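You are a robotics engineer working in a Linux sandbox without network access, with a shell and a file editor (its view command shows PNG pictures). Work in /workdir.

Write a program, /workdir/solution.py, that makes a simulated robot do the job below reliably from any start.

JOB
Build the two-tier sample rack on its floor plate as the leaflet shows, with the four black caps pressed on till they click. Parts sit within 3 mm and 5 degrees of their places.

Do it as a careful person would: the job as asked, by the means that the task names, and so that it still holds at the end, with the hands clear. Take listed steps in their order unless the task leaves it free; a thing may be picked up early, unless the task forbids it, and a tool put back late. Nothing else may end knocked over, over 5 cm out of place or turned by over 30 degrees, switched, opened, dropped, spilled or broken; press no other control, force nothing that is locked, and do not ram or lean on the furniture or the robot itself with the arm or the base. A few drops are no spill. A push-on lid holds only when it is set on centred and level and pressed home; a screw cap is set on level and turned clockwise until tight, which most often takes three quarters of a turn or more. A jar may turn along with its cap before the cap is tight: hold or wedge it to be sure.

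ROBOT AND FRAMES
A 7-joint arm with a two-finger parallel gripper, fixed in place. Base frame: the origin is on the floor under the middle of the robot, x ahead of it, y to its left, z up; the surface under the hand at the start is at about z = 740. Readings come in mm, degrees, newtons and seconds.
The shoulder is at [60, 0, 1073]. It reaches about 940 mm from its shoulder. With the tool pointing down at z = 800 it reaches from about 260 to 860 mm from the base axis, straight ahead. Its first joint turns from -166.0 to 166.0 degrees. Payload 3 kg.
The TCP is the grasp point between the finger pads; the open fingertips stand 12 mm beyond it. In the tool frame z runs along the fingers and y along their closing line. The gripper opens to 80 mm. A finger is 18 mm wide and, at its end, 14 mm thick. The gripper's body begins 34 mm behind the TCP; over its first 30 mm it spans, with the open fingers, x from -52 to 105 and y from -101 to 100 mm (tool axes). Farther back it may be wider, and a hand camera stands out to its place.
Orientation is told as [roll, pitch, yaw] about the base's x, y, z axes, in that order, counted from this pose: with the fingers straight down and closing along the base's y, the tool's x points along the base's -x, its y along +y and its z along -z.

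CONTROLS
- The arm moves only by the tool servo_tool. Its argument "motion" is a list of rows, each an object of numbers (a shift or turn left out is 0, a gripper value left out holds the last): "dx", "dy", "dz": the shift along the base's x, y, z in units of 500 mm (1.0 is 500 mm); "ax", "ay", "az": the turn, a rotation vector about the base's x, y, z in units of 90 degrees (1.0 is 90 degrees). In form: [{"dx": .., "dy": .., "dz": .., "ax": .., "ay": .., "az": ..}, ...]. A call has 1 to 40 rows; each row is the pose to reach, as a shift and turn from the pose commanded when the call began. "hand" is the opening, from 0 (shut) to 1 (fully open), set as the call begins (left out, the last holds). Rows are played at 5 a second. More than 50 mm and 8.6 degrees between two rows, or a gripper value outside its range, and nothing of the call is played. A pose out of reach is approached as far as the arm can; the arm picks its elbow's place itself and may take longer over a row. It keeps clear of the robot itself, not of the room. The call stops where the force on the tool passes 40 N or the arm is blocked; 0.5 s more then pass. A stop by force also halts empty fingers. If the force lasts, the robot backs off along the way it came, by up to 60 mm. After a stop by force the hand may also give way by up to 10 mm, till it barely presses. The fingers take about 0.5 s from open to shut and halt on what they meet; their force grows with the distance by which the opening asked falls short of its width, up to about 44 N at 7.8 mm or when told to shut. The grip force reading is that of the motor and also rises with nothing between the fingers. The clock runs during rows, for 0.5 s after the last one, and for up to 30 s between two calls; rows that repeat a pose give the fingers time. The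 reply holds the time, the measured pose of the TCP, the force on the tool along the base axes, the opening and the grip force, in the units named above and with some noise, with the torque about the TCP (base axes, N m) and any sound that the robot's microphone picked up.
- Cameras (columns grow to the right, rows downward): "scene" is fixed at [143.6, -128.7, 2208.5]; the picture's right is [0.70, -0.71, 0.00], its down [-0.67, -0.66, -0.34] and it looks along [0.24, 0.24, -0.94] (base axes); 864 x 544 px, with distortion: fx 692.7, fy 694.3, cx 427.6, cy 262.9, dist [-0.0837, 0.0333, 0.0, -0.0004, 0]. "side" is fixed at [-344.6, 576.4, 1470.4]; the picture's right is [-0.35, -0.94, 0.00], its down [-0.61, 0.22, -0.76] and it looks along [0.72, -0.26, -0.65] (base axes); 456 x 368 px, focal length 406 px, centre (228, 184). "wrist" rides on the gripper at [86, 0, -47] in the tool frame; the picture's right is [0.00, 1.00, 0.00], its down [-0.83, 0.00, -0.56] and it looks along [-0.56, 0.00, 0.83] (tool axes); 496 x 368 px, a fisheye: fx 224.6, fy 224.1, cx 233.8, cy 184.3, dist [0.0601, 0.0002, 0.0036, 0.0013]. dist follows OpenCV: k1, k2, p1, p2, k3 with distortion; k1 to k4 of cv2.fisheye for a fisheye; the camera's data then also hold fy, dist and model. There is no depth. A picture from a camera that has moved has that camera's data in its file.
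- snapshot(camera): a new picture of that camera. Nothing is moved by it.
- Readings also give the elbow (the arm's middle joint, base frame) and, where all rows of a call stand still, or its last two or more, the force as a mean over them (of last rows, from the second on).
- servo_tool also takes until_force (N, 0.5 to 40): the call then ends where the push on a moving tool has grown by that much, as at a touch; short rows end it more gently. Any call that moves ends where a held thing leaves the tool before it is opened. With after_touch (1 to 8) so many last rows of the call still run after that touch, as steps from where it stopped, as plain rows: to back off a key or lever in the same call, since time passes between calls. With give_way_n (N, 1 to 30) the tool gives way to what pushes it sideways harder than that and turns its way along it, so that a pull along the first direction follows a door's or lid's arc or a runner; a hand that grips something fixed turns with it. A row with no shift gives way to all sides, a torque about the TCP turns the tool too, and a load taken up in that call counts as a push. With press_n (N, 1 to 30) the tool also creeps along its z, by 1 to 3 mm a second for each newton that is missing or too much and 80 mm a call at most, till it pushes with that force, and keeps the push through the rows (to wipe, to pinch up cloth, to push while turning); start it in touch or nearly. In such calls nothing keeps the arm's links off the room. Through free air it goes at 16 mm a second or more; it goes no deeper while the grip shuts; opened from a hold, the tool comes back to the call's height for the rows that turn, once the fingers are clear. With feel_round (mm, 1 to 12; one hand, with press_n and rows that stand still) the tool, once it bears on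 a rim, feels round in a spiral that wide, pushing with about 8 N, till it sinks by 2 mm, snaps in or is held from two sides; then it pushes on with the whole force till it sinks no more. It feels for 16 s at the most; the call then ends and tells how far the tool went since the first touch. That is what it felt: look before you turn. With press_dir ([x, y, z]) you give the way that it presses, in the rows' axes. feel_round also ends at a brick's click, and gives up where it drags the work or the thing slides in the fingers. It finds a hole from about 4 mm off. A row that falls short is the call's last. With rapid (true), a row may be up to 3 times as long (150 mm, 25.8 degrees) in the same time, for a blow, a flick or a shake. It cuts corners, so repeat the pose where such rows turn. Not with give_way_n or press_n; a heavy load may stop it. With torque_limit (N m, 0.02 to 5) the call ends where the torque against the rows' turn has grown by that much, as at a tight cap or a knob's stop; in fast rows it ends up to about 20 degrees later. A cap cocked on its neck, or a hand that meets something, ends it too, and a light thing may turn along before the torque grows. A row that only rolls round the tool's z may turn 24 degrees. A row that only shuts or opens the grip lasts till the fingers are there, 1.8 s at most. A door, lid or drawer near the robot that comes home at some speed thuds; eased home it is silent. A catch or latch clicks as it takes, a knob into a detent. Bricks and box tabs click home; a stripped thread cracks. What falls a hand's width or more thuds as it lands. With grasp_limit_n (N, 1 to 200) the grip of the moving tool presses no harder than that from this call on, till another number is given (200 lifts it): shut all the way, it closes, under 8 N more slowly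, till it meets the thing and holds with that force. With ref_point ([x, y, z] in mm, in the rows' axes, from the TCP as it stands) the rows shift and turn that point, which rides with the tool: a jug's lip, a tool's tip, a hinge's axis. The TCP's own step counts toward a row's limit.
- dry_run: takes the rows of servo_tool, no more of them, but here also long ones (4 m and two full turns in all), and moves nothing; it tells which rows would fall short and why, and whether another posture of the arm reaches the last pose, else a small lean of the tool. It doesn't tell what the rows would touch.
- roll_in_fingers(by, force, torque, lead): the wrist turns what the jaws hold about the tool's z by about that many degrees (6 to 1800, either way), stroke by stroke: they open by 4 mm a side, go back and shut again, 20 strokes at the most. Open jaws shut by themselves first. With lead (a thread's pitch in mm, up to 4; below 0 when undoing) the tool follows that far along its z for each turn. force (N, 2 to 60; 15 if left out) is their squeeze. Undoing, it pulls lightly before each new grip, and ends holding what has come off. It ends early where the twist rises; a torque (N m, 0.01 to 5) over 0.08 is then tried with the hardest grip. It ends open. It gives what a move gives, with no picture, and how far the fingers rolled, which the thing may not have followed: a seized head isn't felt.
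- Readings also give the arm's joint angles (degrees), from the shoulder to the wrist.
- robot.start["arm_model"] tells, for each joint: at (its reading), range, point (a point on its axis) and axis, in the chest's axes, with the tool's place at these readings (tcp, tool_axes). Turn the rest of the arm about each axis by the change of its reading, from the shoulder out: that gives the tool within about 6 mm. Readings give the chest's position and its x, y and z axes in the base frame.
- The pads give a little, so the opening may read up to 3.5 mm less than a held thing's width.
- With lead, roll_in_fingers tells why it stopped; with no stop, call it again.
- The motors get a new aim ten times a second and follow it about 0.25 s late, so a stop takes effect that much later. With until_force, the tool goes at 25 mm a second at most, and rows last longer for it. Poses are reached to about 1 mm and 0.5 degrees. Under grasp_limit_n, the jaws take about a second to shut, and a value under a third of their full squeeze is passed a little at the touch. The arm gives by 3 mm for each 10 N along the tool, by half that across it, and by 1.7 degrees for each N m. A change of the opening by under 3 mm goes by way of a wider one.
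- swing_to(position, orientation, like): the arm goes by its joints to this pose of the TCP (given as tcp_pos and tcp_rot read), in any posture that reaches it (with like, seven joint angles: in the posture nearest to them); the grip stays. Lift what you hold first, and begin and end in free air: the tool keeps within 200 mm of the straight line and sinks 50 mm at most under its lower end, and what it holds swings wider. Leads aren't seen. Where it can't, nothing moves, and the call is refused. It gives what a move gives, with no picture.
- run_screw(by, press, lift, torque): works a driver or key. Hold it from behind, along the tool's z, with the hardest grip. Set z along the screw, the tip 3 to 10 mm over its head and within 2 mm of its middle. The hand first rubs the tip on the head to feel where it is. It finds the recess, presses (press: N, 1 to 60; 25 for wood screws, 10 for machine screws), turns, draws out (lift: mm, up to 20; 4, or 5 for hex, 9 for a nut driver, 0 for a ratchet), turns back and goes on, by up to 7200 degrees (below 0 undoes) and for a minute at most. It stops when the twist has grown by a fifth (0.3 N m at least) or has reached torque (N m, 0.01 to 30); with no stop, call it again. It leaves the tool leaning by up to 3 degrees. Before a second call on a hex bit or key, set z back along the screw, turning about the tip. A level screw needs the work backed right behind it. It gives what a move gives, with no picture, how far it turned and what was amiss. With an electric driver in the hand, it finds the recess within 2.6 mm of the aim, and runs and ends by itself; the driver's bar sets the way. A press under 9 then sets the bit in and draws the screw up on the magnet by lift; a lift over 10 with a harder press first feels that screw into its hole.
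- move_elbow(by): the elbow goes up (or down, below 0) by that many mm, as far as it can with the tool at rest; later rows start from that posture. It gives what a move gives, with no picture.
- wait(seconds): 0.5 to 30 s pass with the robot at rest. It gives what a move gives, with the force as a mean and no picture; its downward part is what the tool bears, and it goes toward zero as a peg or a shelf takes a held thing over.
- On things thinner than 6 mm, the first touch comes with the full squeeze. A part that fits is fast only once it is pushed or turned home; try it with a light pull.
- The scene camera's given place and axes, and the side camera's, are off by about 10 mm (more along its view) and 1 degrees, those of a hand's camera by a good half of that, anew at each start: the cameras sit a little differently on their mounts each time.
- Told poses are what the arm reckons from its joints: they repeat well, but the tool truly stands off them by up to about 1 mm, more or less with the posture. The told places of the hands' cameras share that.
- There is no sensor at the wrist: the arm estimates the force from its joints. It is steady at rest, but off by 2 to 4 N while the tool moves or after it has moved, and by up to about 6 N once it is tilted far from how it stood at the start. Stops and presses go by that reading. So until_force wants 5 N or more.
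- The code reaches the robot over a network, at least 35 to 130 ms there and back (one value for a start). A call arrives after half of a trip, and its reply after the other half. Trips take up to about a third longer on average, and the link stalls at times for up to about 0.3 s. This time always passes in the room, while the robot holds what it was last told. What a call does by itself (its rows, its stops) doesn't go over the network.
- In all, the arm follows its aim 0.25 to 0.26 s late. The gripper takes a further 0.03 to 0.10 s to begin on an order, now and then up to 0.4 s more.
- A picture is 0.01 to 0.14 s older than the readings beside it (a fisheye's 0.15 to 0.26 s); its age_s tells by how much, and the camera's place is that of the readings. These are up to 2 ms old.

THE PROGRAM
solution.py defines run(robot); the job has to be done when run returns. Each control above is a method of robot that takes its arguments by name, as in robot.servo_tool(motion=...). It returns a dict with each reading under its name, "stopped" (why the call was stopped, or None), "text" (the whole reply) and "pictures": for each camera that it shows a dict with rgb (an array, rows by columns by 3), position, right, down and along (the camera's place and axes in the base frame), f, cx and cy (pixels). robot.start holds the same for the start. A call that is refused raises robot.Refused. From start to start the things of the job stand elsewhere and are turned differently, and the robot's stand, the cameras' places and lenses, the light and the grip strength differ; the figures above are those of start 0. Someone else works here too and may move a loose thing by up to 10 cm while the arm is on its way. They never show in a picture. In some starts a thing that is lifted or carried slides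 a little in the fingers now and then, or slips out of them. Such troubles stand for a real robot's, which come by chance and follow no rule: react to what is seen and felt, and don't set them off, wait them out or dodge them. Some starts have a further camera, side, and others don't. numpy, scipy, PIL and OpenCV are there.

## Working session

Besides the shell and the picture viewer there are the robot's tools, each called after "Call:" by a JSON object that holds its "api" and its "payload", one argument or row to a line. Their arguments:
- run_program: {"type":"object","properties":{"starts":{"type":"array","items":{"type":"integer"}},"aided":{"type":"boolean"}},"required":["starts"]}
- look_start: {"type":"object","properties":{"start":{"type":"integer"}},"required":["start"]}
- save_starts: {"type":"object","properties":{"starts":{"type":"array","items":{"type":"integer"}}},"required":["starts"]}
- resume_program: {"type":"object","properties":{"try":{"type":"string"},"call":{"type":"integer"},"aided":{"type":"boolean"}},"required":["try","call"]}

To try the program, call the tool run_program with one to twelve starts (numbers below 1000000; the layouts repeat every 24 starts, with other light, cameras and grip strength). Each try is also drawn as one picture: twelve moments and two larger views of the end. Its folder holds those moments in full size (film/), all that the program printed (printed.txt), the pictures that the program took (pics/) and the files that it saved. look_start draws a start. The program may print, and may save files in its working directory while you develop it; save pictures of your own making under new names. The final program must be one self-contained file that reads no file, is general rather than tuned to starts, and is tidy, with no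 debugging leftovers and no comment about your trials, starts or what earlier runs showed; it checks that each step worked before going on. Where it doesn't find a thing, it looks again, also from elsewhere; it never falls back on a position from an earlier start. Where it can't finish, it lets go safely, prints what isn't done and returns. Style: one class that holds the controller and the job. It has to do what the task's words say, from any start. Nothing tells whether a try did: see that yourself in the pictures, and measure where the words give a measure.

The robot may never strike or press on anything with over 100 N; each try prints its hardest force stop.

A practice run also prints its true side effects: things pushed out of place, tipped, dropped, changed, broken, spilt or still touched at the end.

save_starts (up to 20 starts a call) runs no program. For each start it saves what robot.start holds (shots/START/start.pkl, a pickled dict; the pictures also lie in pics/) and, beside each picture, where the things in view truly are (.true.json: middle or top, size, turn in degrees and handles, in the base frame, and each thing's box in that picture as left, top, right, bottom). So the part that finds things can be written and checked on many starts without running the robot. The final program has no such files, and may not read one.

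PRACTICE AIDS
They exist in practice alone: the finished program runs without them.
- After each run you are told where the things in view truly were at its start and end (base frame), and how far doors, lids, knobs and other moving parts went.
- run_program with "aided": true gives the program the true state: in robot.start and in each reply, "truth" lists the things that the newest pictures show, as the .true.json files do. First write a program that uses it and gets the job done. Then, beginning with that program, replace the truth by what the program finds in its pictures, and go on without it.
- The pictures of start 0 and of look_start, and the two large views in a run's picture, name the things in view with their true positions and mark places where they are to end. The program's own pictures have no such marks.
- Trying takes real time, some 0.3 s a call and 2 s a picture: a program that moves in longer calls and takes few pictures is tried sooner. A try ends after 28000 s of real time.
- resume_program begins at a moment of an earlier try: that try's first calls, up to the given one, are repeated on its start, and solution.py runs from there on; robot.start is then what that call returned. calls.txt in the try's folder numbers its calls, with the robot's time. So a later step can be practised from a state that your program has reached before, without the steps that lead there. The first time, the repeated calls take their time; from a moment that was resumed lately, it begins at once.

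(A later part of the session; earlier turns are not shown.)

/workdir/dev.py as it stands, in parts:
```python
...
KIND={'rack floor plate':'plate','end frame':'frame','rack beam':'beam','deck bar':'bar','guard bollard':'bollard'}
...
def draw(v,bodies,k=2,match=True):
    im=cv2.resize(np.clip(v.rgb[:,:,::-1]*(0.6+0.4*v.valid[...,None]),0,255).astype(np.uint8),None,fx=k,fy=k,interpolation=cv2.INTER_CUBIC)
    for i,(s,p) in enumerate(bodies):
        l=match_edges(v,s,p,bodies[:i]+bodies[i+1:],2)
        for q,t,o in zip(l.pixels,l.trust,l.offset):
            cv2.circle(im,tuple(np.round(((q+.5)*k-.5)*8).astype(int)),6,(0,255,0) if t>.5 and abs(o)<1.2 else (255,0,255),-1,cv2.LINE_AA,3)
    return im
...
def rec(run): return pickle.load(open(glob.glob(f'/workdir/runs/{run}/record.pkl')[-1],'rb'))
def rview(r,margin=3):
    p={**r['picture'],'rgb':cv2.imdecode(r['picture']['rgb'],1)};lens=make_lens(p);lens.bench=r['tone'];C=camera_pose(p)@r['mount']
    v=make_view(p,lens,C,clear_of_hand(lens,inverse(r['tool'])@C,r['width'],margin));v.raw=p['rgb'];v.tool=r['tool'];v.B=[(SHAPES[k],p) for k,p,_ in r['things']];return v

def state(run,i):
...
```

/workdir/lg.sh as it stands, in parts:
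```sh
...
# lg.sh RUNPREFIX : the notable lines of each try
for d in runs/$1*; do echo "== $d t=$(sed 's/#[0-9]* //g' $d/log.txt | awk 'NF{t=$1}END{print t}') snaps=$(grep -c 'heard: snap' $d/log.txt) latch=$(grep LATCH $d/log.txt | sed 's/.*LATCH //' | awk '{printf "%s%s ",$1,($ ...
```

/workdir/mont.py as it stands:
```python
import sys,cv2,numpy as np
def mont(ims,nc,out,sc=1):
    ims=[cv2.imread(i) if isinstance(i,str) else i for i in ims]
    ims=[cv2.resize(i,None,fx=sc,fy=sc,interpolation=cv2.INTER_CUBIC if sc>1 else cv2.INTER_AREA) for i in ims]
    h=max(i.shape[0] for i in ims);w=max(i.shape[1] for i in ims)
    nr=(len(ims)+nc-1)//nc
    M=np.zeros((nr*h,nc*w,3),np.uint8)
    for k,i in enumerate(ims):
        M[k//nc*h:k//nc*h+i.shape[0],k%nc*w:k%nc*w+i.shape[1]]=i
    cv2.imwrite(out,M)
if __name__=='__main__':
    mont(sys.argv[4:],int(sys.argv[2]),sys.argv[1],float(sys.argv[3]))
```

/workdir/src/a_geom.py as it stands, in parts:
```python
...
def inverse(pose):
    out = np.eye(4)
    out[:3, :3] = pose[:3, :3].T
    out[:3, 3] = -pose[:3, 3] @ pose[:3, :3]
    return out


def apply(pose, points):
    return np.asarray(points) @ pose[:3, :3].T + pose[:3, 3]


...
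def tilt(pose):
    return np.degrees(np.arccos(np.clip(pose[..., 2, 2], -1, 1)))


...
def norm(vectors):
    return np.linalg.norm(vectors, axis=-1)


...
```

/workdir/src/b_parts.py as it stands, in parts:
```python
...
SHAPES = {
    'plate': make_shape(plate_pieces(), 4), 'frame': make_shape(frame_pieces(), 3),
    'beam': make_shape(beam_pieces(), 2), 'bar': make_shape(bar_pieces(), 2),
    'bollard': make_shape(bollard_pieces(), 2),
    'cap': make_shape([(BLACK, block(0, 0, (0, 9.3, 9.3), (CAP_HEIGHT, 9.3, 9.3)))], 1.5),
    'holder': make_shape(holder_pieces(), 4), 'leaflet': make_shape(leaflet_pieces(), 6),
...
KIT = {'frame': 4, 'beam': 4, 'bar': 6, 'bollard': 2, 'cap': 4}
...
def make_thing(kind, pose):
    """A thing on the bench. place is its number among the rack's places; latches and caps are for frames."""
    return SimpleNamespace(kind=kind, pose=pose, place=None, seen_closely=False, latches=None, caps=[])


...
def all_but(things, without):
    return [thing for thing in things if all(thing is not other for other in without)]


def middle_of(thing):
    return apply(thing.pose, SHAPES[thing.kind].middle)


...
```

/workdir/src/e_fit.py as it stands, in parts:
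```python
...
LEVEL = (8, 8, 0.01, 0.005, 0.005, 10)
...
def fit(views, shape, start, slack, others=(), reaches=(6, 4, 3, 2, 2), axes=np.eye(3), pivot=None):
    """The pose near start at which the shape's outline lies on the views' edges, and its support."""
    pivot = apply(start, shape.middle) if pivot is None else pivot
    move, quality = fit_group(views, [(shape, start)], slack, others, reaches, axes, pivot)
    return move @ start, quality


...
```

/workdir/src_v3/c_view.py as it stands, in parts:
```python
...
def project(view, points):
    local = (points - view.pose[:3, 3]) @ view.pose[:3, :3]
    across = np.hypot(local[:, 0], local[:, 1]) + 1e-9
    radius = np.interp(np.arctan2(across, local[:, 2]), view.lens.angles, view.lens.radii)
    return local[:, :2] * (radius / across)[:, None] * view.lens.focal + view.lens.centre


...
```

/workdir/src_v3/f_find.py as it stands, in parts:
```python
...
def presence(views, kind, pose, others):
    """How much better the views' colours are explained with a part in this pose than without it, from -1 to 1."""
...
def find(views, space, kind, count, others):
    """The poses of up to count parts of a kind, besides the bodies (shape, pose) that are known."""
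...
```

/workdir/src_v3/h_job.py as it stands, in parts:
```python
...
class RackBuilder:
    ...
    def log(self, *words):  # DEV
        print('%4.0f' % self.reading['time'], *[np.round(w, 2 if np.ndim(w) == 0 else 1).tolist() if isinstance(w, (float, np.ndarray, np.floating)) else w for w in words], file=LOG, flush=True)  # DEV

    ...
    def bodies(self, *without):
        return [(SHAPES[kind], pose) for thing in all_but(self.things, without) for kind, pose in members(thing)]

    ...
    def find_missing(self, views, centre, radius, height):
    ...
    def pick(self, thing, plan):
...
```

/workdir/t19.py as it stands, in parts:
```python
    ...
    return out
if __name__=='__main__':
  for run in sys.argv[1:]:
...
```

Call:
{"api": "run_program", "payload": {
  "starts": [13,14,16,17,19,21],
  "aided": true
}}

```text
start 13: the program ran to its end; ended at 880 s after 391 calls; force stops 0; side effects: none; picture: runs/028_start13/film.png
truly, at the start (base frame, mm): rack floor plate middle [523.0, 382.0, 756.0], turned -45.0 degrees; end frame middle [275.0, 477.0, 800.0], turned -97.0 degrees; end frame middle [493.0, 618.0, 800.0], turned 46.0 degrees; rack beam middle [240.0, 317.0, 751.0], turned 135.0 degrees; rack beam middle [473.0, 250.0, 751.0], turned 134.0 degrees; deck bar middle [707.0, 238.0, 748.0], turned 27.0 degrees; deck bar middle [809.0, 258.0, 748.0], turned -146.0 degrees; deck bar middle [857.0, -28.0, 748.0], turned 127.0 degrees; end frame middle [358.0, 610.0, 815.0], turned -150.0 degrees; end frame middle [186.0, 665.0, 800.0], turned -168.0 degrees; rack beam middle [275.0, 342.0, 751.0], turned -48.0 degrees; rack beam middle [475.0, 153.0, 751.0], turned 134.0 degrees; deck bar middle [894.0, 112.0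, 748.0], turned -91.0 degrees; deck bar middle [636.0, 88.0, 748.0], turned -132.0 degrees; deck bar middle [796.0, 68.0, 748.0], turned -119.0 degrees; guard bollard middle [356.0, 378.0, 763.0], turned 114.0 degrees
truly, at the end (base frame, mm): rack floor plate middle [523.0, 382.0, 756.0], turned -45.0 degrees; end frame middle [604.0, 317.0, 911.0], turned 135.0 degrees; end frame middle [458.0, 463.0, 911.0], turned -45.0 degrees; rack beam middle [388.0, 594.0, 766.0], turned 91.0 degrees; rack beam middle [566.0, 425.0, 830.0], turned 135.0 degrees; deck bar middle [529.0, 389.0, 831.0], turned -45.0 degrees; deck bar middle [310.0, 710.0, 768.0], turned 101.0 degrees; deck bar middle [287.0, 633.0, 763.0], turned 157.0 degrees; end frame middle [458.0, 462.0, 811.0], turned -45.0 degrees; end frame middle [604.0, 316.0, 811.0], turned 135.0 degrees; rack beam middle [623.0, 465.0, 746.0], turned -38.0 degrees; rack beam middle [495.0, 355.0, 830.0], turned 135.0 degrees; deck bar middle [394.0, 333.0, 748.0], turned 13.0 degrees; deck bar middle [491.0, 431.0, 831.0], turned -45.0 degrees; deck bar middle [571.0, 349.0, 831.0], turned -45.0 degrees; guard bollard middle [397.0, 410.0, 774.0], turned 70.0 degrees

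start 14: the program ran to its end; ended at 765 s after 341 calls; force stops 0; side effects: none; picture: runs/028_start14/film.png
truly, at the start (base frame, mm): rack floor plate middle [519.0, 394.0, 756.0], turned -47.0 degrees; end frame middle [423.0, 626.0, 808.0], turned -19.0 degrees; end frame middle [198.0, 726.0, 800.0], turned -67.0 degrees; rack beam middle [358.0, 345.0, 751.0], turned -24.0 degrees; rack beam middle [571.0, -18.0, 751.0], turned 133.0 degrees; deck bar middle [699.0, 145.0, 748.0], turned 152.0 degrees; deck bar middle [644.0, 464.0, 748.0], turned 37.0 degrees; deck bar middle [483.0, 214.0, 748.0], turned -107.0 degrees; end frame middle [308.0, 631.0, 815.0], turned -40.0 degrees; end frame middle [261.0, 671.0, 815.0], turned -40.0 degrees; rack beam middle [283.0, 282.0, 751.0], turned 143.0 degrees; rack beam middle [466.0, 135.0, 751.0], turned -47.0 degrees; deck bar middle [782.0, -12.0, 748.0], turned -102.0 degrees; deck bar middle [617.0, 39.0, 748.0], turned 40.0 degrees; deck bar middle [753.0, 91.0, 748.0], turned 128.0 degrees; guard bollard middle [168.0, 391.0, 763.0], turned 179.0 degrees
truly, at the end (base frame, mm): rack floor plate middle [519.0, 394.0, 756.0], turned -47.0 degrees; end frame middle [413.0, 579.0, 815.0], turned -30.0 degrees; end frame middle [597.0, 324.0, 811.0], turned 133.0 degrees; rack beam middle [393.0, 335.0, 746.0], turned -63.0 degrees; rack beam middle [583.0, 530.0, 751.0], turned 113.0 degrees; deck bar middle [528.0, 401.0, 831.0], turned 133.0 degrees; deck bar middle [732.0, 304.0, 748.0], turned 11.0 degrees; deck bar middle [540.0, 388.0, 847.0], turned 180.0 degrees; end frame middle [698.0, 362.0, 765.0], turned -49.0 degrees; end frame middle [456.0, 477.0,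 811.0], turned -47.0 degrees; rack beam middle [491.0, 366.0, 830.0], turned 133.0 degrees; rack beam middle [565.0, 434.0, 830.0], turned -47.0 degrees; deck bar middle [489.0, 443.0, 831.0], turned -48.0 degrees; deck bar middle [442.0, 507.0, 759.0], turned -44.0 degrees; deck bar middle [567.0, 358.0, 831.0], turned 132.0 degrees; guard bollard middle [394.0, 427.0, 774.0], turned 159.0 degrees

start 16: the program ran to its end; ended at 740 s after 327 calls; force stops 0; side effects: none; picture: runs/028_start16/film.png
truly, at the start (base frame, mm): rack floor plate middle [640.0, -50.0, 756.0], turned -90.0 degrees; end frame middle [644.0, 129.0, 808.0], turned 96.0 degrees; end frame middle [816.0, 230.0, 808.0], turned -57.0 degrees; rack beam middle [409.0, 59.0, 751.0], turned -89.0 degrees; rack beam middle [498.0, -225.0, 751.0], turned -93.0 degrees; deck bar middle [610.0, -419.0, 748.0], turned -122.0 degrees; deck bar middle [629.0, -281.0, 748.0], turned -75.0 degrees; deck bar middle [755.0, -448.0, 748.0], turned -58.0 degrees; end frame middle [640.0, 214.0, 808.0], turned -61.0 degrees; end frame middle [627.0, 411.0, 807.0], turned 2.0 degrees; rack beam middle [462.0, 41.0, 751.0], turned -96.0 degrees; rack beam middle [436.0, -186.0, 751.0], turned -96.0 degrees; deck bar middle [782.0, -195.0, 748.0], turned 175.0 degrees; deck bar middle [651.0, -591.0, 748.0], turned 61.0 degrees; deck bar middle [450.0, -399.0, 748.0], turned 133.0 degrees; guard bollard middle [493.0, 329.0, 763.0], turned -70.0 degrees
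truly, at the end (base frame, mm): rack floor plate middle [640.0, -50.0, 756.0], turned -90.0 degrees; end frame middle [645.0, 130.0, 808.0], turned 96.0 degrees; end frame middle [786.0, -36.0, 755.0], turned -1.0 degrees; rack beam middle [600.0, -50.0, 830.0], turned -90.0 degrees; rack beam middle [611.0, -245.0, 752.0], turned -149.0 degrees; deck bar middle [682.0, 179.0, 768.0], turned -55.0 degrees; deck bar middle [629.0, -281.0, 748.0], turned -75.0 degrees; deck bar middle [538.0, 96.0, 762.0], turned -54.0 degrees; end frame middle [651.0, -153.0, 811.0], turned 90.0 degrees; end frame middle [651.0, 53.0, 811.0], turned -90.0 degrees; rack beam middle [672.0, -137.0, 857.0], turned -121.0 degrees; rack beam middle [701.0, -50.0, 830.0], turned -90.0 degrees; deck bar middle [633.0, -102.0, 766.0], turned 173.0 degrees; deck bar middle [745.0, 255.0, 763.0], turned 119.0 degrees; deck bar middle [645.0, 15.0, 766.0], turned 126.0 degrees; guard bollard middle [570.0, 61.0, 774.0], turned -104.0 degrees

start 17: the program ran to its end; ended at 1135 s after 476 calls; force stops 0; side effects: none; picture: runs/028_start17/film.png
truly, at the start (base frame, mm): rack floor plate middle [543.0, -162.0, 756.0], turned -93.0 degrees; end frame middle [565.0, 65.0, 815.0], turned -90.0 degrees; end frame middle [658.0, 89.0, 800.0], turned -6.0 degrees; rack beam middle [474.0, 13.0, 751.0], turned 178.0 degrees; rack beam middle [416.0, -252.0, 751.0], turned -97.0 degrees; deck bar middle [577.0, -359.0, 748.0], turned -70.0 degrees; deck bar middle [706.0, -470.0, 748.0], turned 39.0 degrees; deck bar middle [586.0, -466.0, 748.0], turned -75.0 degrees; end frame middle [518.0, 335.0, 800.0], turned -139.0 degrees; end frame middle [492.0,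 157.0, 808.0], turned -51.0 degrees; rack beam middle [317.0, -64.0, 751.0], turned 91.0 degrees; rack beam middle [335.0, -370.0, 751.0], turned 75.0 degrees; deck bar middle [575.0, -594.0, 748.0], turned -110.0 degrees; deck bar middle [379.0, -620.0, 748.0], turned 91.0 degrees; deck bar middle [461.0, -454.0, 748.0], turned 11.0 degrees; guard bollard middle [728.0, 140.0, 763.0], turned -96.0 degrees
truly, at the end (base frame, mm): rack floor plate middle [543.0, -162.0, 756.0], turned -93.0 degrees; end frame middle [559.0, -59.0, 811.0], turned -93.0 degrees; end frame middle [560.0, -59.0, 911.0], turned -93.0 degrees; rack beam middle [604.0, -164.0, 930.0], turned 87.0 degrees; rack beam middle [504.0, -159.0, 830.0], turned -93.0 degrees; deck bar middle [550.0, -220.0, 831.0], turned -94.0 degrees; deck bar middle [548.0, -237.0, 939.0], turned 68.0 degrees; deck bar middle [556.0, -105.0, 831.0], turned -93.0 degrees; end frame middle [547.0, -265.0, 811.0], turned 87.0 degrees; end frame middle [547.0, -265.0, 911.0], turned 86.0 degrees; rack beam middle [503.0, -159.0, 930.0], turned 86.0 degrees; rack beam middle [603.0, -166.0, 830.0], turned 87.0 degrees; deck bar middle [330.0, -11.0, 748.0], turned -33.0 degrees; deck bar middle [401.0, -149.0, 748.0], turned -109.0 degrees; deck bar middle [553.0, -162.0, 831.0], turned 87.0 degrees; guard bollard middle [467.0, -267.0, 774.0], turned -124.0 degrees

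start 19: the program ran to its end; ended at 768 s after 333 calls; force stops 0; side effects: none; picture: runs/028_start19/film.png
truly, at the start (base frame, mm): rack floor plate middle [558.0, -68.0, 756.0], turned 94.0 degrees; end frame middle [515.0, 165.0, 815.0], turned -90.0 degrees; end frame middle [515.0, 227.0, 815.0], turned -90.0 degrees; rack beam middle [368.0, 142.0, 751.0], turned -86.0 degrees; rack beam middle [354.0, -139.0, 751.0], turned -89.0 degrees; deck bar middle [427.0, -288.0, 748.0], turned 178.0 degrees; deck bar middle [542.0, -258.0, 748.0], turned -102.0 degrees; deck bar middle [687.0, -401.0, 748.0], turned -126.0 degrees; end frame middle [515.0, 289.0, 815.0], turned -90.0 degrees; end frame middle [420.0, 425.0, 800.0], turned 117.0 degrees; rack beam middle [285.0, 191.0, 751.0], turned -88.0 degrees; rack beam middle [315.0, -73.0, 751.0], turned -90.0 degrees; deck bar middle [323.0, -296.0, 748.0], turned 92.0 degrees; deck bar middle [388.0, -432.0, 748.0], turned 161.0 degrees; deck bar middle [411.0, -574.0, 748.0], turned 115.0 degrees; guard bollard middle [421.0, 41.0, 763.0], turned -105.0 degrees
truly, at the end (base frame, mm): rack floor plate middle [558.0, -68.0, 756.0], turned 94.0 degrees; end frame middle [624.0, 93.0, 787.0], turned -99.0 degrees; end frame middle [582.0, -84.0, 855.0], turned 135.0 degrees; rack beam middle [532.0, -39.0, 816.0], turned -119.0 degrees; rack beam middle [599.0, -70.0, 831.0], turned -86.0 degrees; deck bar middle [525.0, -160.0, 856.0], turned -174.0 degrees; deck bar middle [575.0, 14.0, 846.0], turned -41.0 degrees; deck bar middle [498.0, 235.0, 763.0], turned 128.0 degrees; end frame middle [542.0, 31.0, 811.0], turned -86.0 degrees; end frame middle [555.0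, -175.0, 812.0], turned 94.0 degrees; rack beam middle [498.0, -76.0, 831.0], turned -86.0 degrees; rack beam middle [578.0, 265.0, 761.0], turned -138.0 degrees; deck bar middle [323.0, -296.0, 748.0], turned 92.0 degrees; deck bar middle [388.0, -432.0, 748.0], turned 161.0 degrees; deck bar middle [550.0, -509.0, 748.0], turned 99.0 degrees; guard bollard middle [636.0, -174.0, 774.0], turned -118.0 degrees

start 21: the program ran to its end; ended at 628 s after 270 calls; force stops 0; side effects: sr bar1 was dropped, not set down; sr bar5 was dropped, not set down; sr bar0 was dropped, not set down; sr frame2 was dropped, not set down; sr bar2 was dropped, not set down; picture: runs/028_start21/film.png
truly, at the start (base frame, mm): rack floor plate middle [580.0, -91.0, 756.0], turned -78.0 degrees; end frame middle [510.0, 158.0, 815.0], turned 175.0 degrees; end frame middle [582.0, 367.0, 800.0], turned -69.0 degrees; rack beam middle [424.0, -2.0, 751.0], turned -86.0 degrees; rack beam middle [401.0, -224.0, 751.0], turned -80.0 degrees; deck bar middle [535.0, -289.0, 748.0], turned 105.0 degrees; deck bar middle [700.0, -463.0, 748.0], turned -36.0 degrees; deck bar middle [578.0, -510.0, 748.0], turned 8.0 degrees; end frame middle [665.0, 142.0, 800.0], turned 176.0 degrees; end frame middle [319.0, 232.0, 800.0], turned -9.0 degrees; rack beam middle [360.0, -10.0, 751.0], turned -78.0 degrees; rack beam middle [312.0, -235.0, 751.0], turned -80.0 degrees; deck bar middle [381.0, -410.0, 748.0], turned -77.0 degrees; deck bar middle [574.0, -375.0, 748.0], turned 112.0 degrees; deck bar middle [431.0, -534.0, 748.0], turned -165.0 degrees; guard bollard middle [406.0, 156.0, 763.0], turned 106.0 degrees
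truly, at the end (base frame, mm): rack floor plate middle [580.0, -91.0, 756.0], turned -78.0 degrees; end frame middle [610.0, -190.0, 811.0], turned 101.0 degrees; end frame middle [582.0, 367.0, 800.0], turned -69.0 degrees; rack beam middle [422.0, -2.0, 751.0], turned -87.0 degrees; rack beam middle [401.0, -224.0, 751.0], turned -80.0 degrees; deck bar middle [710.0, -150.0, 760.0], turned 177.0 degrees; deck bar middle [693.0, -90.0, 769.0], turned 48.0 degrees; deck bar middle [654.0, -38.0, 771.0], turned 70.0 degrees; end frame middle [575.0, 106.0, 769.0], turned -77.0 degrees; end frame middle [569.0, 13.0, 811.0], turned -78.0 degrees; rack beam middle [438.0, -44.0, 751.0], turned -86.0 degrees; rack beam middle [312.0, -235.0, 751.0], turned -80.0 degrees; deck bar middle [381.0, -410.0, 748.0], turned -77.0 degrees; deck bar middle [574.0, -375.0, 748.0], turned 112.0 degrees; deck bar middle [665.0, -116.0, 762.0], turned -89.0 degrees; guard bollard middle [489.0, 3.0, 774.0], turned 118.0 degrees
```

```bash
cd /workdir; cat > t22.py <<'E'
# finder benchmark on injected drops: t22.py [case numbers]
from dev import *
import os,io,contextlib
def cases(prefixes=('028',)):
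    out=[]
    for d in sorted(sum((glob.glob(f'runs/{p}*') for p in prefixes),[])):
        txt=open(d+'/log.txt').read()
        for m in re.finditer(r'INJECTED DROP (\w+).*?#(\d+) #\d+ #\d+ #\d+ #\d+|INJECTED DROP (\w+).*?#(\d+)',txt,re.S) if 0 else re.finditer(r'INJECTED DROP (\w+)[^#]*#(\d+)',txt):
            out.append((os.path.basename(d),m[1],int(m[2])))
    return out
CACHE={}
def setup(case):
    run,kind,i=case
    if run not in CACHE: CACHE.clear();CACHE[run]=rec(run)
    R=CACHE[run];import dev;old=dev.rec;dev.rec=lambda run:R
    b=dev.state(run,i+4);dev.rec=old
    V=[rview(R[k],5) for k in range(i,i+5)];spot=np.mean([v.pose[:3,3]+(v.pose[2,3]-750)/-v.pose[2,2]*v.pose[:3,2] for v in V],0)
    b.lost=[make_thing(kind,np.eye(4))];b.log=lambda *a:None
    T=[]
    for k in range(i,i+5):
        T+=[t for t in R[k]['truth'] if KIND.get(t['name'])==kind and all(norm(middle_of(o)-t['centre'])>5 for o in b.things if o.kind==kind)]
    before=[t['centre'] for k in range(max(0,i-14),i) for t in R[k]['truth']]
    T=[t for t in T if all(norm(np.subtract(t['centre'],c))>2 for c in before)] or T
    t=min(T,key=lambda t:norm(t['centre']-spot),default=None)
    return b,V,spot,t,R
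def tile(v,pt,mm,bodies,n=250):
    k=4;im=draw(v,bodies,k);m=(project(v,np.array([pt],float))[0]+.5)*k;h=k*mm/norm(pt-v.pose[:3,3])*v.lens.focal[0];s=n/2/h
    return cv2.warpAffine((255*(im/255.)**.7).astype(np.uint8),np.array([[s,0,n/2-s*m[0]],[0,s,n/2-s*m[1]]]),(n,n),flags=cv2.INTER_AREA)
if __name__=='__main__':
  C=cases();pick=[int(a) for a in sys.argv[1:] if a.isdigit()] or [n for n in range(len(C)) if not set(sys.argv)&set(KIT) or C[n][1] in sys.argv];rows=[]
  if 'even' in sys.argv: pick=pick[:len(pick)//2]
  if 'odd' in sys.argv: pick=pick[len(pick)//2:]
  for n in pick:
    b,V,spot,t,R=setup(C[n]);kind=C[n][1];t0=time.time();old=list(b.things);find.log.clear()
    b.lost+=[make_thing(kind,np.eye(4)) for _ in range(KIT[kind]-1-sum(o.kind==kind for o in old))]
    b.find_missing(V,spot,300,280);new=all_but(b.things,old)
    f=min(new,key=lambda o:norm(middle_of(o)-(t['centre'] if t else spot)),default=None)
    e=norm(middle_of(f)-t['centre']) if f and t else -1
    ok='ok  ' if f and t and e<3.5 and abs(tilt(f.pose)-t['tilt'])<7 else '?   ' if f and not t else 'BAD ' if f and e<40 else 'MISS'
    print(n,ok,C[n][0][-2:],kind,C[n][2],'true',t and (apply(inverse(b.plate.pose),t['centre']).round().astype(int).tolist(),t['tilt']),'err %.1f'%e,f and 'tilt %.0f q %.2f p %.2f'%(tilt(f.pose),fit(V,SHAPES[kind],f.pose,LEVEL,b.bodies(f),())[1],presence(V,kind,f.pose,b.bodies(f))),'%.0fs'%(time.time()-t0),[l[1][0] for l in find.log],flush=True)
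    if 'pic' in sys.argv: rows.append(np.hstack([tile(v,np.array(t['centre']) if t else middle_of(f) if f else spot,SHAPES[kind].radius+25 if t or f else 200,[(SHAPES[kind],f.pose)] if f else []) for v in V]))
  if rows: cv2.imwrite('v/a.png',np.vstack(rows))
E
export OMP_NUM_THREADS=1; (python3 t22.py even > v/e.txt 2>&1 & python3 t22.py odd > v/o.txt 2>&1; wait); cat v/e.txt v/o.txt; grep -h TROUBLE runs/028*/log.txt | cut -c1-150
```

```text
0 ok   13 bar 55 true ([-57, -127, 8], 0) err 1.0 tilt 0 q 0.96 p 0.97 6s [0.96]
1 ok   13 beam 61 true ([-246, 53, 26], 0) err 1.6 tilt 0 q 0.83 p 0.98 6s [0.83]
2 ok   13 beam 67 true ([11, 128, 6], 90) err 2.3 tilt 90 q 0.91 p 0.98 6s [0.86]
3 MISS 13 cap 73 true None err -1.0 None 33s []
4 ok   13 bar 79 true ([-384, 79, 28], 90) err 1.1 tilt 90 q 0.67 p 0.85 3s [0.64]
5 ok   13 bar 85 true ([-346, 9, 23], 0) err 1.4 tilt 0 q 0.95 p 0.97 4s [0.95]
6 MISS 13 cap 91 true None err -1.0 None 25s []
7 MISS 13 cap 97 true None err -1.0 None 34s [0.56]
8 ?    13 cap 103 true None err -1.0 tilt 0 q 0.76 p 0.95 10s [0.76]
9 ok   14 frame 50 true ([145, 110, 25], 88) err 1.2 tilt 88 q 0.88 p 0.97 14s [0.76]
10 ok   14 bar 56 true ([17, 11, 107], 0) err 0.9 tilt 0 q 0.84 p 0.37 9s [0.84]
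11 MISS 14 cap 62 true None err -1.0 None 30s []
12 ok   14 bar 68 true ([-136, 20, 19], 0) err 1.0 tilt 0 q 0.93 p 0.75 10s [0.93]
13 ok   14 beam 74 true ([-44, -132, 6], 90) err 1.1 tilt 90 q 0.95 p 0.98 6s [0.9]
14 ok   14 frame 80 true ([-209, 47, 75], 0) err 0.1 tilt 0 q 0.83 p 0.84 9s [0.84]
15 ?    14 cap 86 true None err -1.0 tilt 0 q 0.91 p 0.94 30s [0.91]
16 ok   14 beam 92 true ([-58, 139, 11], 0) err 0.7 tilt 0 q 0.91 p 0.98 7s [0.91]
17 ok   16 bar 44 true ([-229, 41, 28], 90) err 0.2 tilt 90 q 0.65 p 0.80 5s [0.61]
18 ok   16 bar 50 true ([-305, 104, 23], 0) err 0.1 tilt 0 q 0.96 p 0.94 5s [0.96]
19 MISS 16 beam 56 true ([173, -15, 61], 90) err -1.0 None 9s []
20 ok   16 frame 62 true ([-14, 145, 15], 90) err 0.5 tilt 90 q 0.94 p 0.96 9s [0.89]
21 ok   16 beam 74 true ([87, 30, 117], 5) err 1.2 tilt 4 q 0.95 p 0.76 7s [0.78, 0.95]
22 ok   16 bar 80 true ([-64, 4, 26], 11) err 0.7 tilt 11 q 0.97 p 0.87 5s [0.97]
23 ok   16 bar 86 true ([53, -8, 26], 10) err 0.6 tilt 10 q 0.98 p 0.75 6s [0.98]
24 ok   16 bar 92 true ([-146, -103, 22], 19) err 0.6 tilt 18 q 0.95 p 0.86 4s [0.95]
25 MISS 17 bar 84 true ([75, 8, 199], 28) err -1.0 None 15s []
26 ok   17 bar 90 true ([-137, -222, 8], 180) err 2.6 tilt 180 q 0.67 p 0.88 19s [0.64]
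27 ?    17 cap 96 true None err -1.0 tilt 0 q 0.69 p 0.91 11s [0.69]
28 ok   17 bar 102 true ([-4, -143, 8], 0) err 0.4 tilt 0 q 0.94 p 0.96 13s [0.94]
29 ?    17 cap 108 true None err -1.0 tilt 0 q 0.61 p 0.76 9s [0.63]
30 MISS 17 cap 114 true None err -1.0 None 25s []
31 ?    17 cap 120 true None err -1.0 tilt 90 q 0.93 p 0.90 26s [0.89]
32 MISS 19 frame 41 true ([-12, -17, 116], 92) err -1.0 None 28s [0.51, 0.51]
33 MISS 19 beam 47 true ([33, 25, 77], 36) err -1.0 None 10s []
34 ok   19 bar 53 true ([302, 39, 23], 180) err 1.0 tilt 180 q 0.60 p 0.78 6s [0.6]
35 ok   19 beam 59 true ([332, -41, 21], 90) err 0.4 tilt 90 q 0.77 p 0.98 8s [0.72]
36 ok   19 bar 71 true ([-439, 36, 8], 0) err 0.7 tilt 0 q 0.92 p 0.97 7s [0.92, 0.49]
37 MISS 19 frame 77 true ([157, -76, 46], 52) err -1.0 None 20s []
38 ok   19 bar 83 true ([-88, 40, 116], 11) err 1.9 tilt 4 q 0.61 p 0.83 11s [0.61]
39 MISS 19 bar 89 true ([82, -22, 106], 62) err 247.6 tilt 180 q 0.72 p 0.73 13s [0.67]
40 ok   21 frame 29 true ([-194, 34, 29], 90) err 1.8 tilt 90 q 0.84 p 0.95 11s [0.8]
41 ok   21 bar 35 true ([48, 79, 19], 0) err 1.0 tilt 0 q 0.79 p 0.90 7s [0.83]
42 ?    21 cap 41 true None err -1.0 tilt 0 q 0.73 p 0.75 8s [0.75]
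43 MISS 21 bar 53 true ([85, 113, 21], 158) err 275.2 tilt 90 q 0.75 p 0.43 5s [0.7]
44 MISS 21 bar 59 true ([23, 110, 29], 72) err -1.0 None 8s []
45 MISS 21 bar 65 true ([-37, 82, 31], 21) err -1.0 None 13s [0.57]
46 ok   21 beam 71 true ([-74, -131, 11], 0) err 0.9 tilt 0 q 0.94 p 0.82 4s [0.94]
47 ?    21 cap 77 true None err -1.0 tilt 0 q 0.64 p 0.85 6s [0.64]
 232 TROUBLE the fingers did not get round a beam 
 554 TROUBLE the fingers did not get round a bar 
 715 TROUBLE a beam is not where it was 
 550 TROUBLE the fingers missed a cap 
 376 TROUBLE the fingers missed a cap 
```

```bash
cd /workdir && grep -B5 TROUBLE runs/028*/log.txt | grep -v swung | sed 's,runs/028_start,,; s,/log.txt,,' | cut -c1-190; grep INJECTED runs/028*/log.txt | grep cap | sed 's,runs/028_start,,; s,/log.txt,,'
```

```text
16- 214 seat [-0.2, 0.1, 0.6] [-0.5, 1.2, -3.1]
16-#27  219 rack by [-1.4, -0.3, 0.0] 0.57 q 0.76
16- 219 PLACED frame [-0.1, -0.3, -0.0] [0.0, 0.0, -0.6] q 0.82
16- 219 PICK beam tilt 0.0 [484.3, -25.1, 755.0, 0.0, 0.0, 112.6] grasp [-20.0, -0.0, 15.0] open 30 cost 0.28
16-#28  228 refit beam None [498.0, -224.0, 740.0] by 1.06 q 0.96
16: 232 TROUBLE the fingers did not get round a beam 
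--
16-#65 #66  535 rack by [-0.7, 0.5, 0.0] 0.16 q 0.7
16- 535 found frame [726.4, -36.0, 748.8] 90.0 rack 85.64
16- 535 missing {}
16- 535 PICK bar tilt 0.0 [622.9, -27.2, 754.5, 0.0, -0.0, 42.1] grasp [-0.0, -15.0, 14.5] open 44 cost 0.6
16-#67  550 refit bar None [628.8, -280.4, 740.0] by 0.43 q 0.98
16: 554 TROUBLE the fingers did not get round a bar 
--
17-#73  704 rack by [0.1, -0.1, -0.0] -0.04 q 0.81
17- 704 PLACED beam [-0.7, 0.1, 0.0] [-0.0, 0.0, -0.1] q 0.87
17- 704 PICK beam tilt 0.0 [259.8, -9.8, 755.0, -0.0, 0.0, 100.3] grasp [-20.0, -0.0, 15.0] open 30 cost 0.35
17-#74  715 refit beam None [316.2, -64.2, 740.0] by 0.0 q 0.0
17: 715 TROUBLE a beam is not where it was 
--
19-#59 #60 #61 #62 #63  529 found beam [570.7, 273.8, 761.0] 90.0 rack 221.93
19- 529 missing {}
19- 529 PICK cap tilt 0.0 [655.0, 42.5, 761.0, -0.0, 0.0, 47.4] grasp [0.0, 0.0, 21.0] open 37 cost 0.02
19-#64  542 refit cap None [542.7, 442.8, 740.0] by 0.28 q 0.97
19- 548 width 0.0 off [-0.5, 0.0, 0.0] [0.8, 2.2, -1.3]
19: 550 TROUBLE the fingers missed a cap 
--
21- 352 found cap [511.6, -94.2, 751.0] 0.0 rack 28.75
21- 352 missing {}
21- 352 PICK cap tilt 0.0 [549.1, 51.7, 761.0, 0.0, -0.0, 22.4] grasp [0.0, 0.0, 21.0] open 37 cost 0.03
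21-#46  368 refit cap None [399.5, 432.4, 740.0] by 2.13 q 0.97
21- 375 width 0.0 off [-0.1, -0.3, -0.5] [-0.7, 0.6, 0.5]
21: 376 TROUBLE the fingers missed a cap 
13: 580 INJECTED DROP cap [9.3, 30.8, 258.4]
13: 732 INJECTED DROP cap [54.2, 81.6, 267.3]
13: 799 INJECTED DROP cap [89.3, -39.5, 267.0]
13: 862 INJECTED DROP cap [-440.2, 81.2, 81.1]
14: 502 INJECTED DROP cap [69.2, 51.6, 166.6]
14: 698 INJECTED DROP cap [-294.5, 7.8, 171.3]
17: 908 INJECTED DROP cap [-73.6, -37.4, 267.3]
17:1001 INJECTED DROP cap [50.4, -60.7, 267.1]
17:1051 INJECTED DROP cap [52.1, -61.6, 266.6]
17:1116 INJECTED DROP cap [-116.0, -74.0, 267.6]
21: 330 INJECTED DROP cap [-11.3, -68.8, 111.6]
21: 610 INJECTED DROP cap [-185.2, 0.9, 158.2]
```

View /workdir/runs/028_start13/film.png

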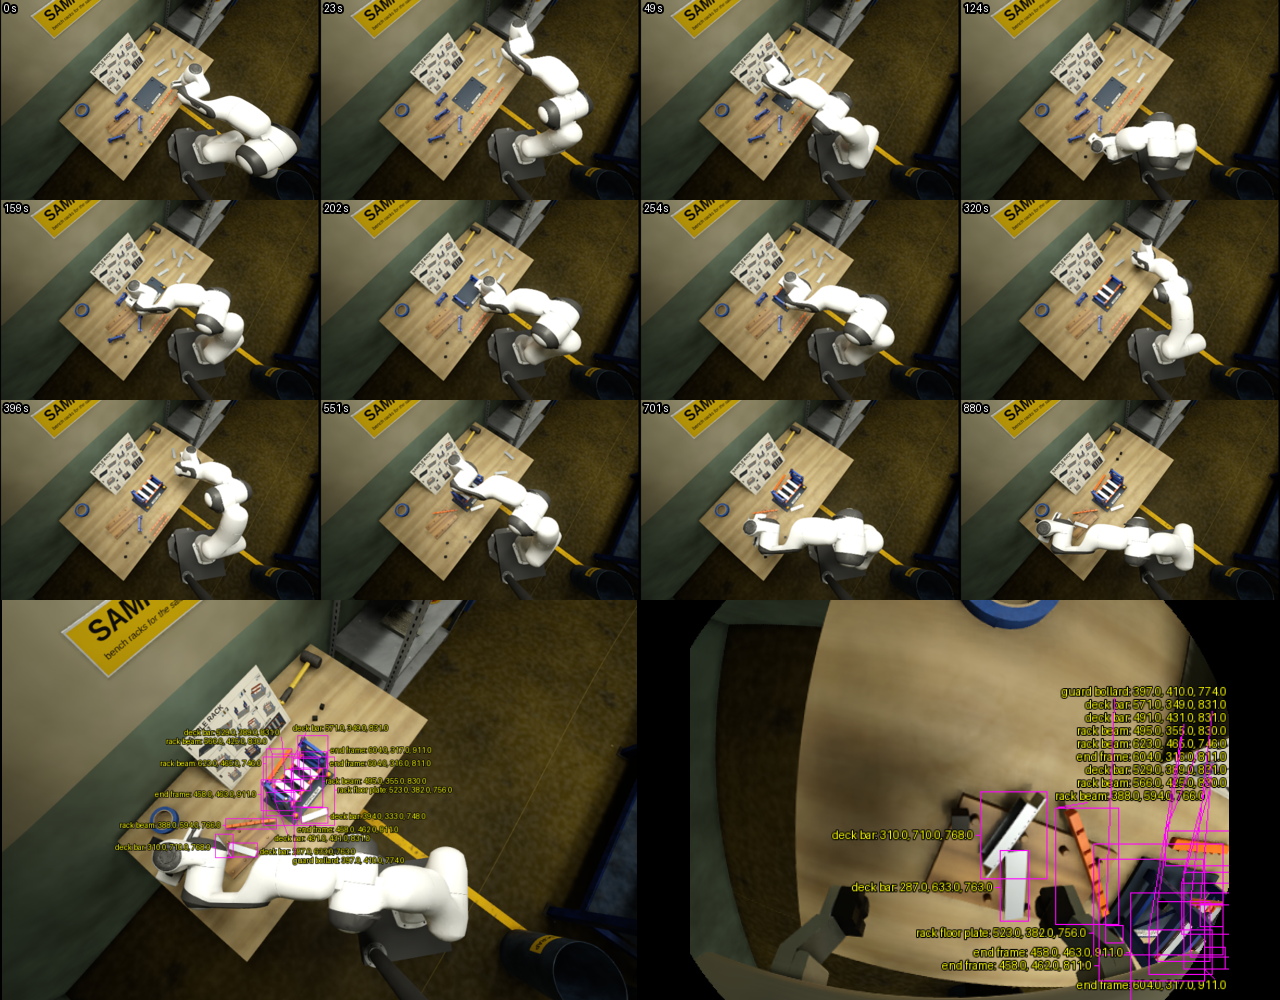

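```bash
cd /workdir && export OMP_NUM_THREADS=1; python3 t22.py 4 17 26 34 pic
```

```text
4 ok   13 bar 79 true ([-384, 79, 28], 90) err 1.1 tilt 90 q 0.67 p 0.85 3s [0.64]
17 ok   16 bar 44 true ([-229, 41, 28], 90) err 0.2 tilt 90 q 0.65 p 0.80 4s [0.61]
26 ok   17 bar 90 true ([-137, -222, 8], 180) err 2.6 tilt 180 q 0.67 p 0.88 16s [0.64]
34 ok   19 bar 53 true ([302, 39, 23], 180) err 1.0 tilt 180 q 0.60 p 0.78 5s [0.6]
```

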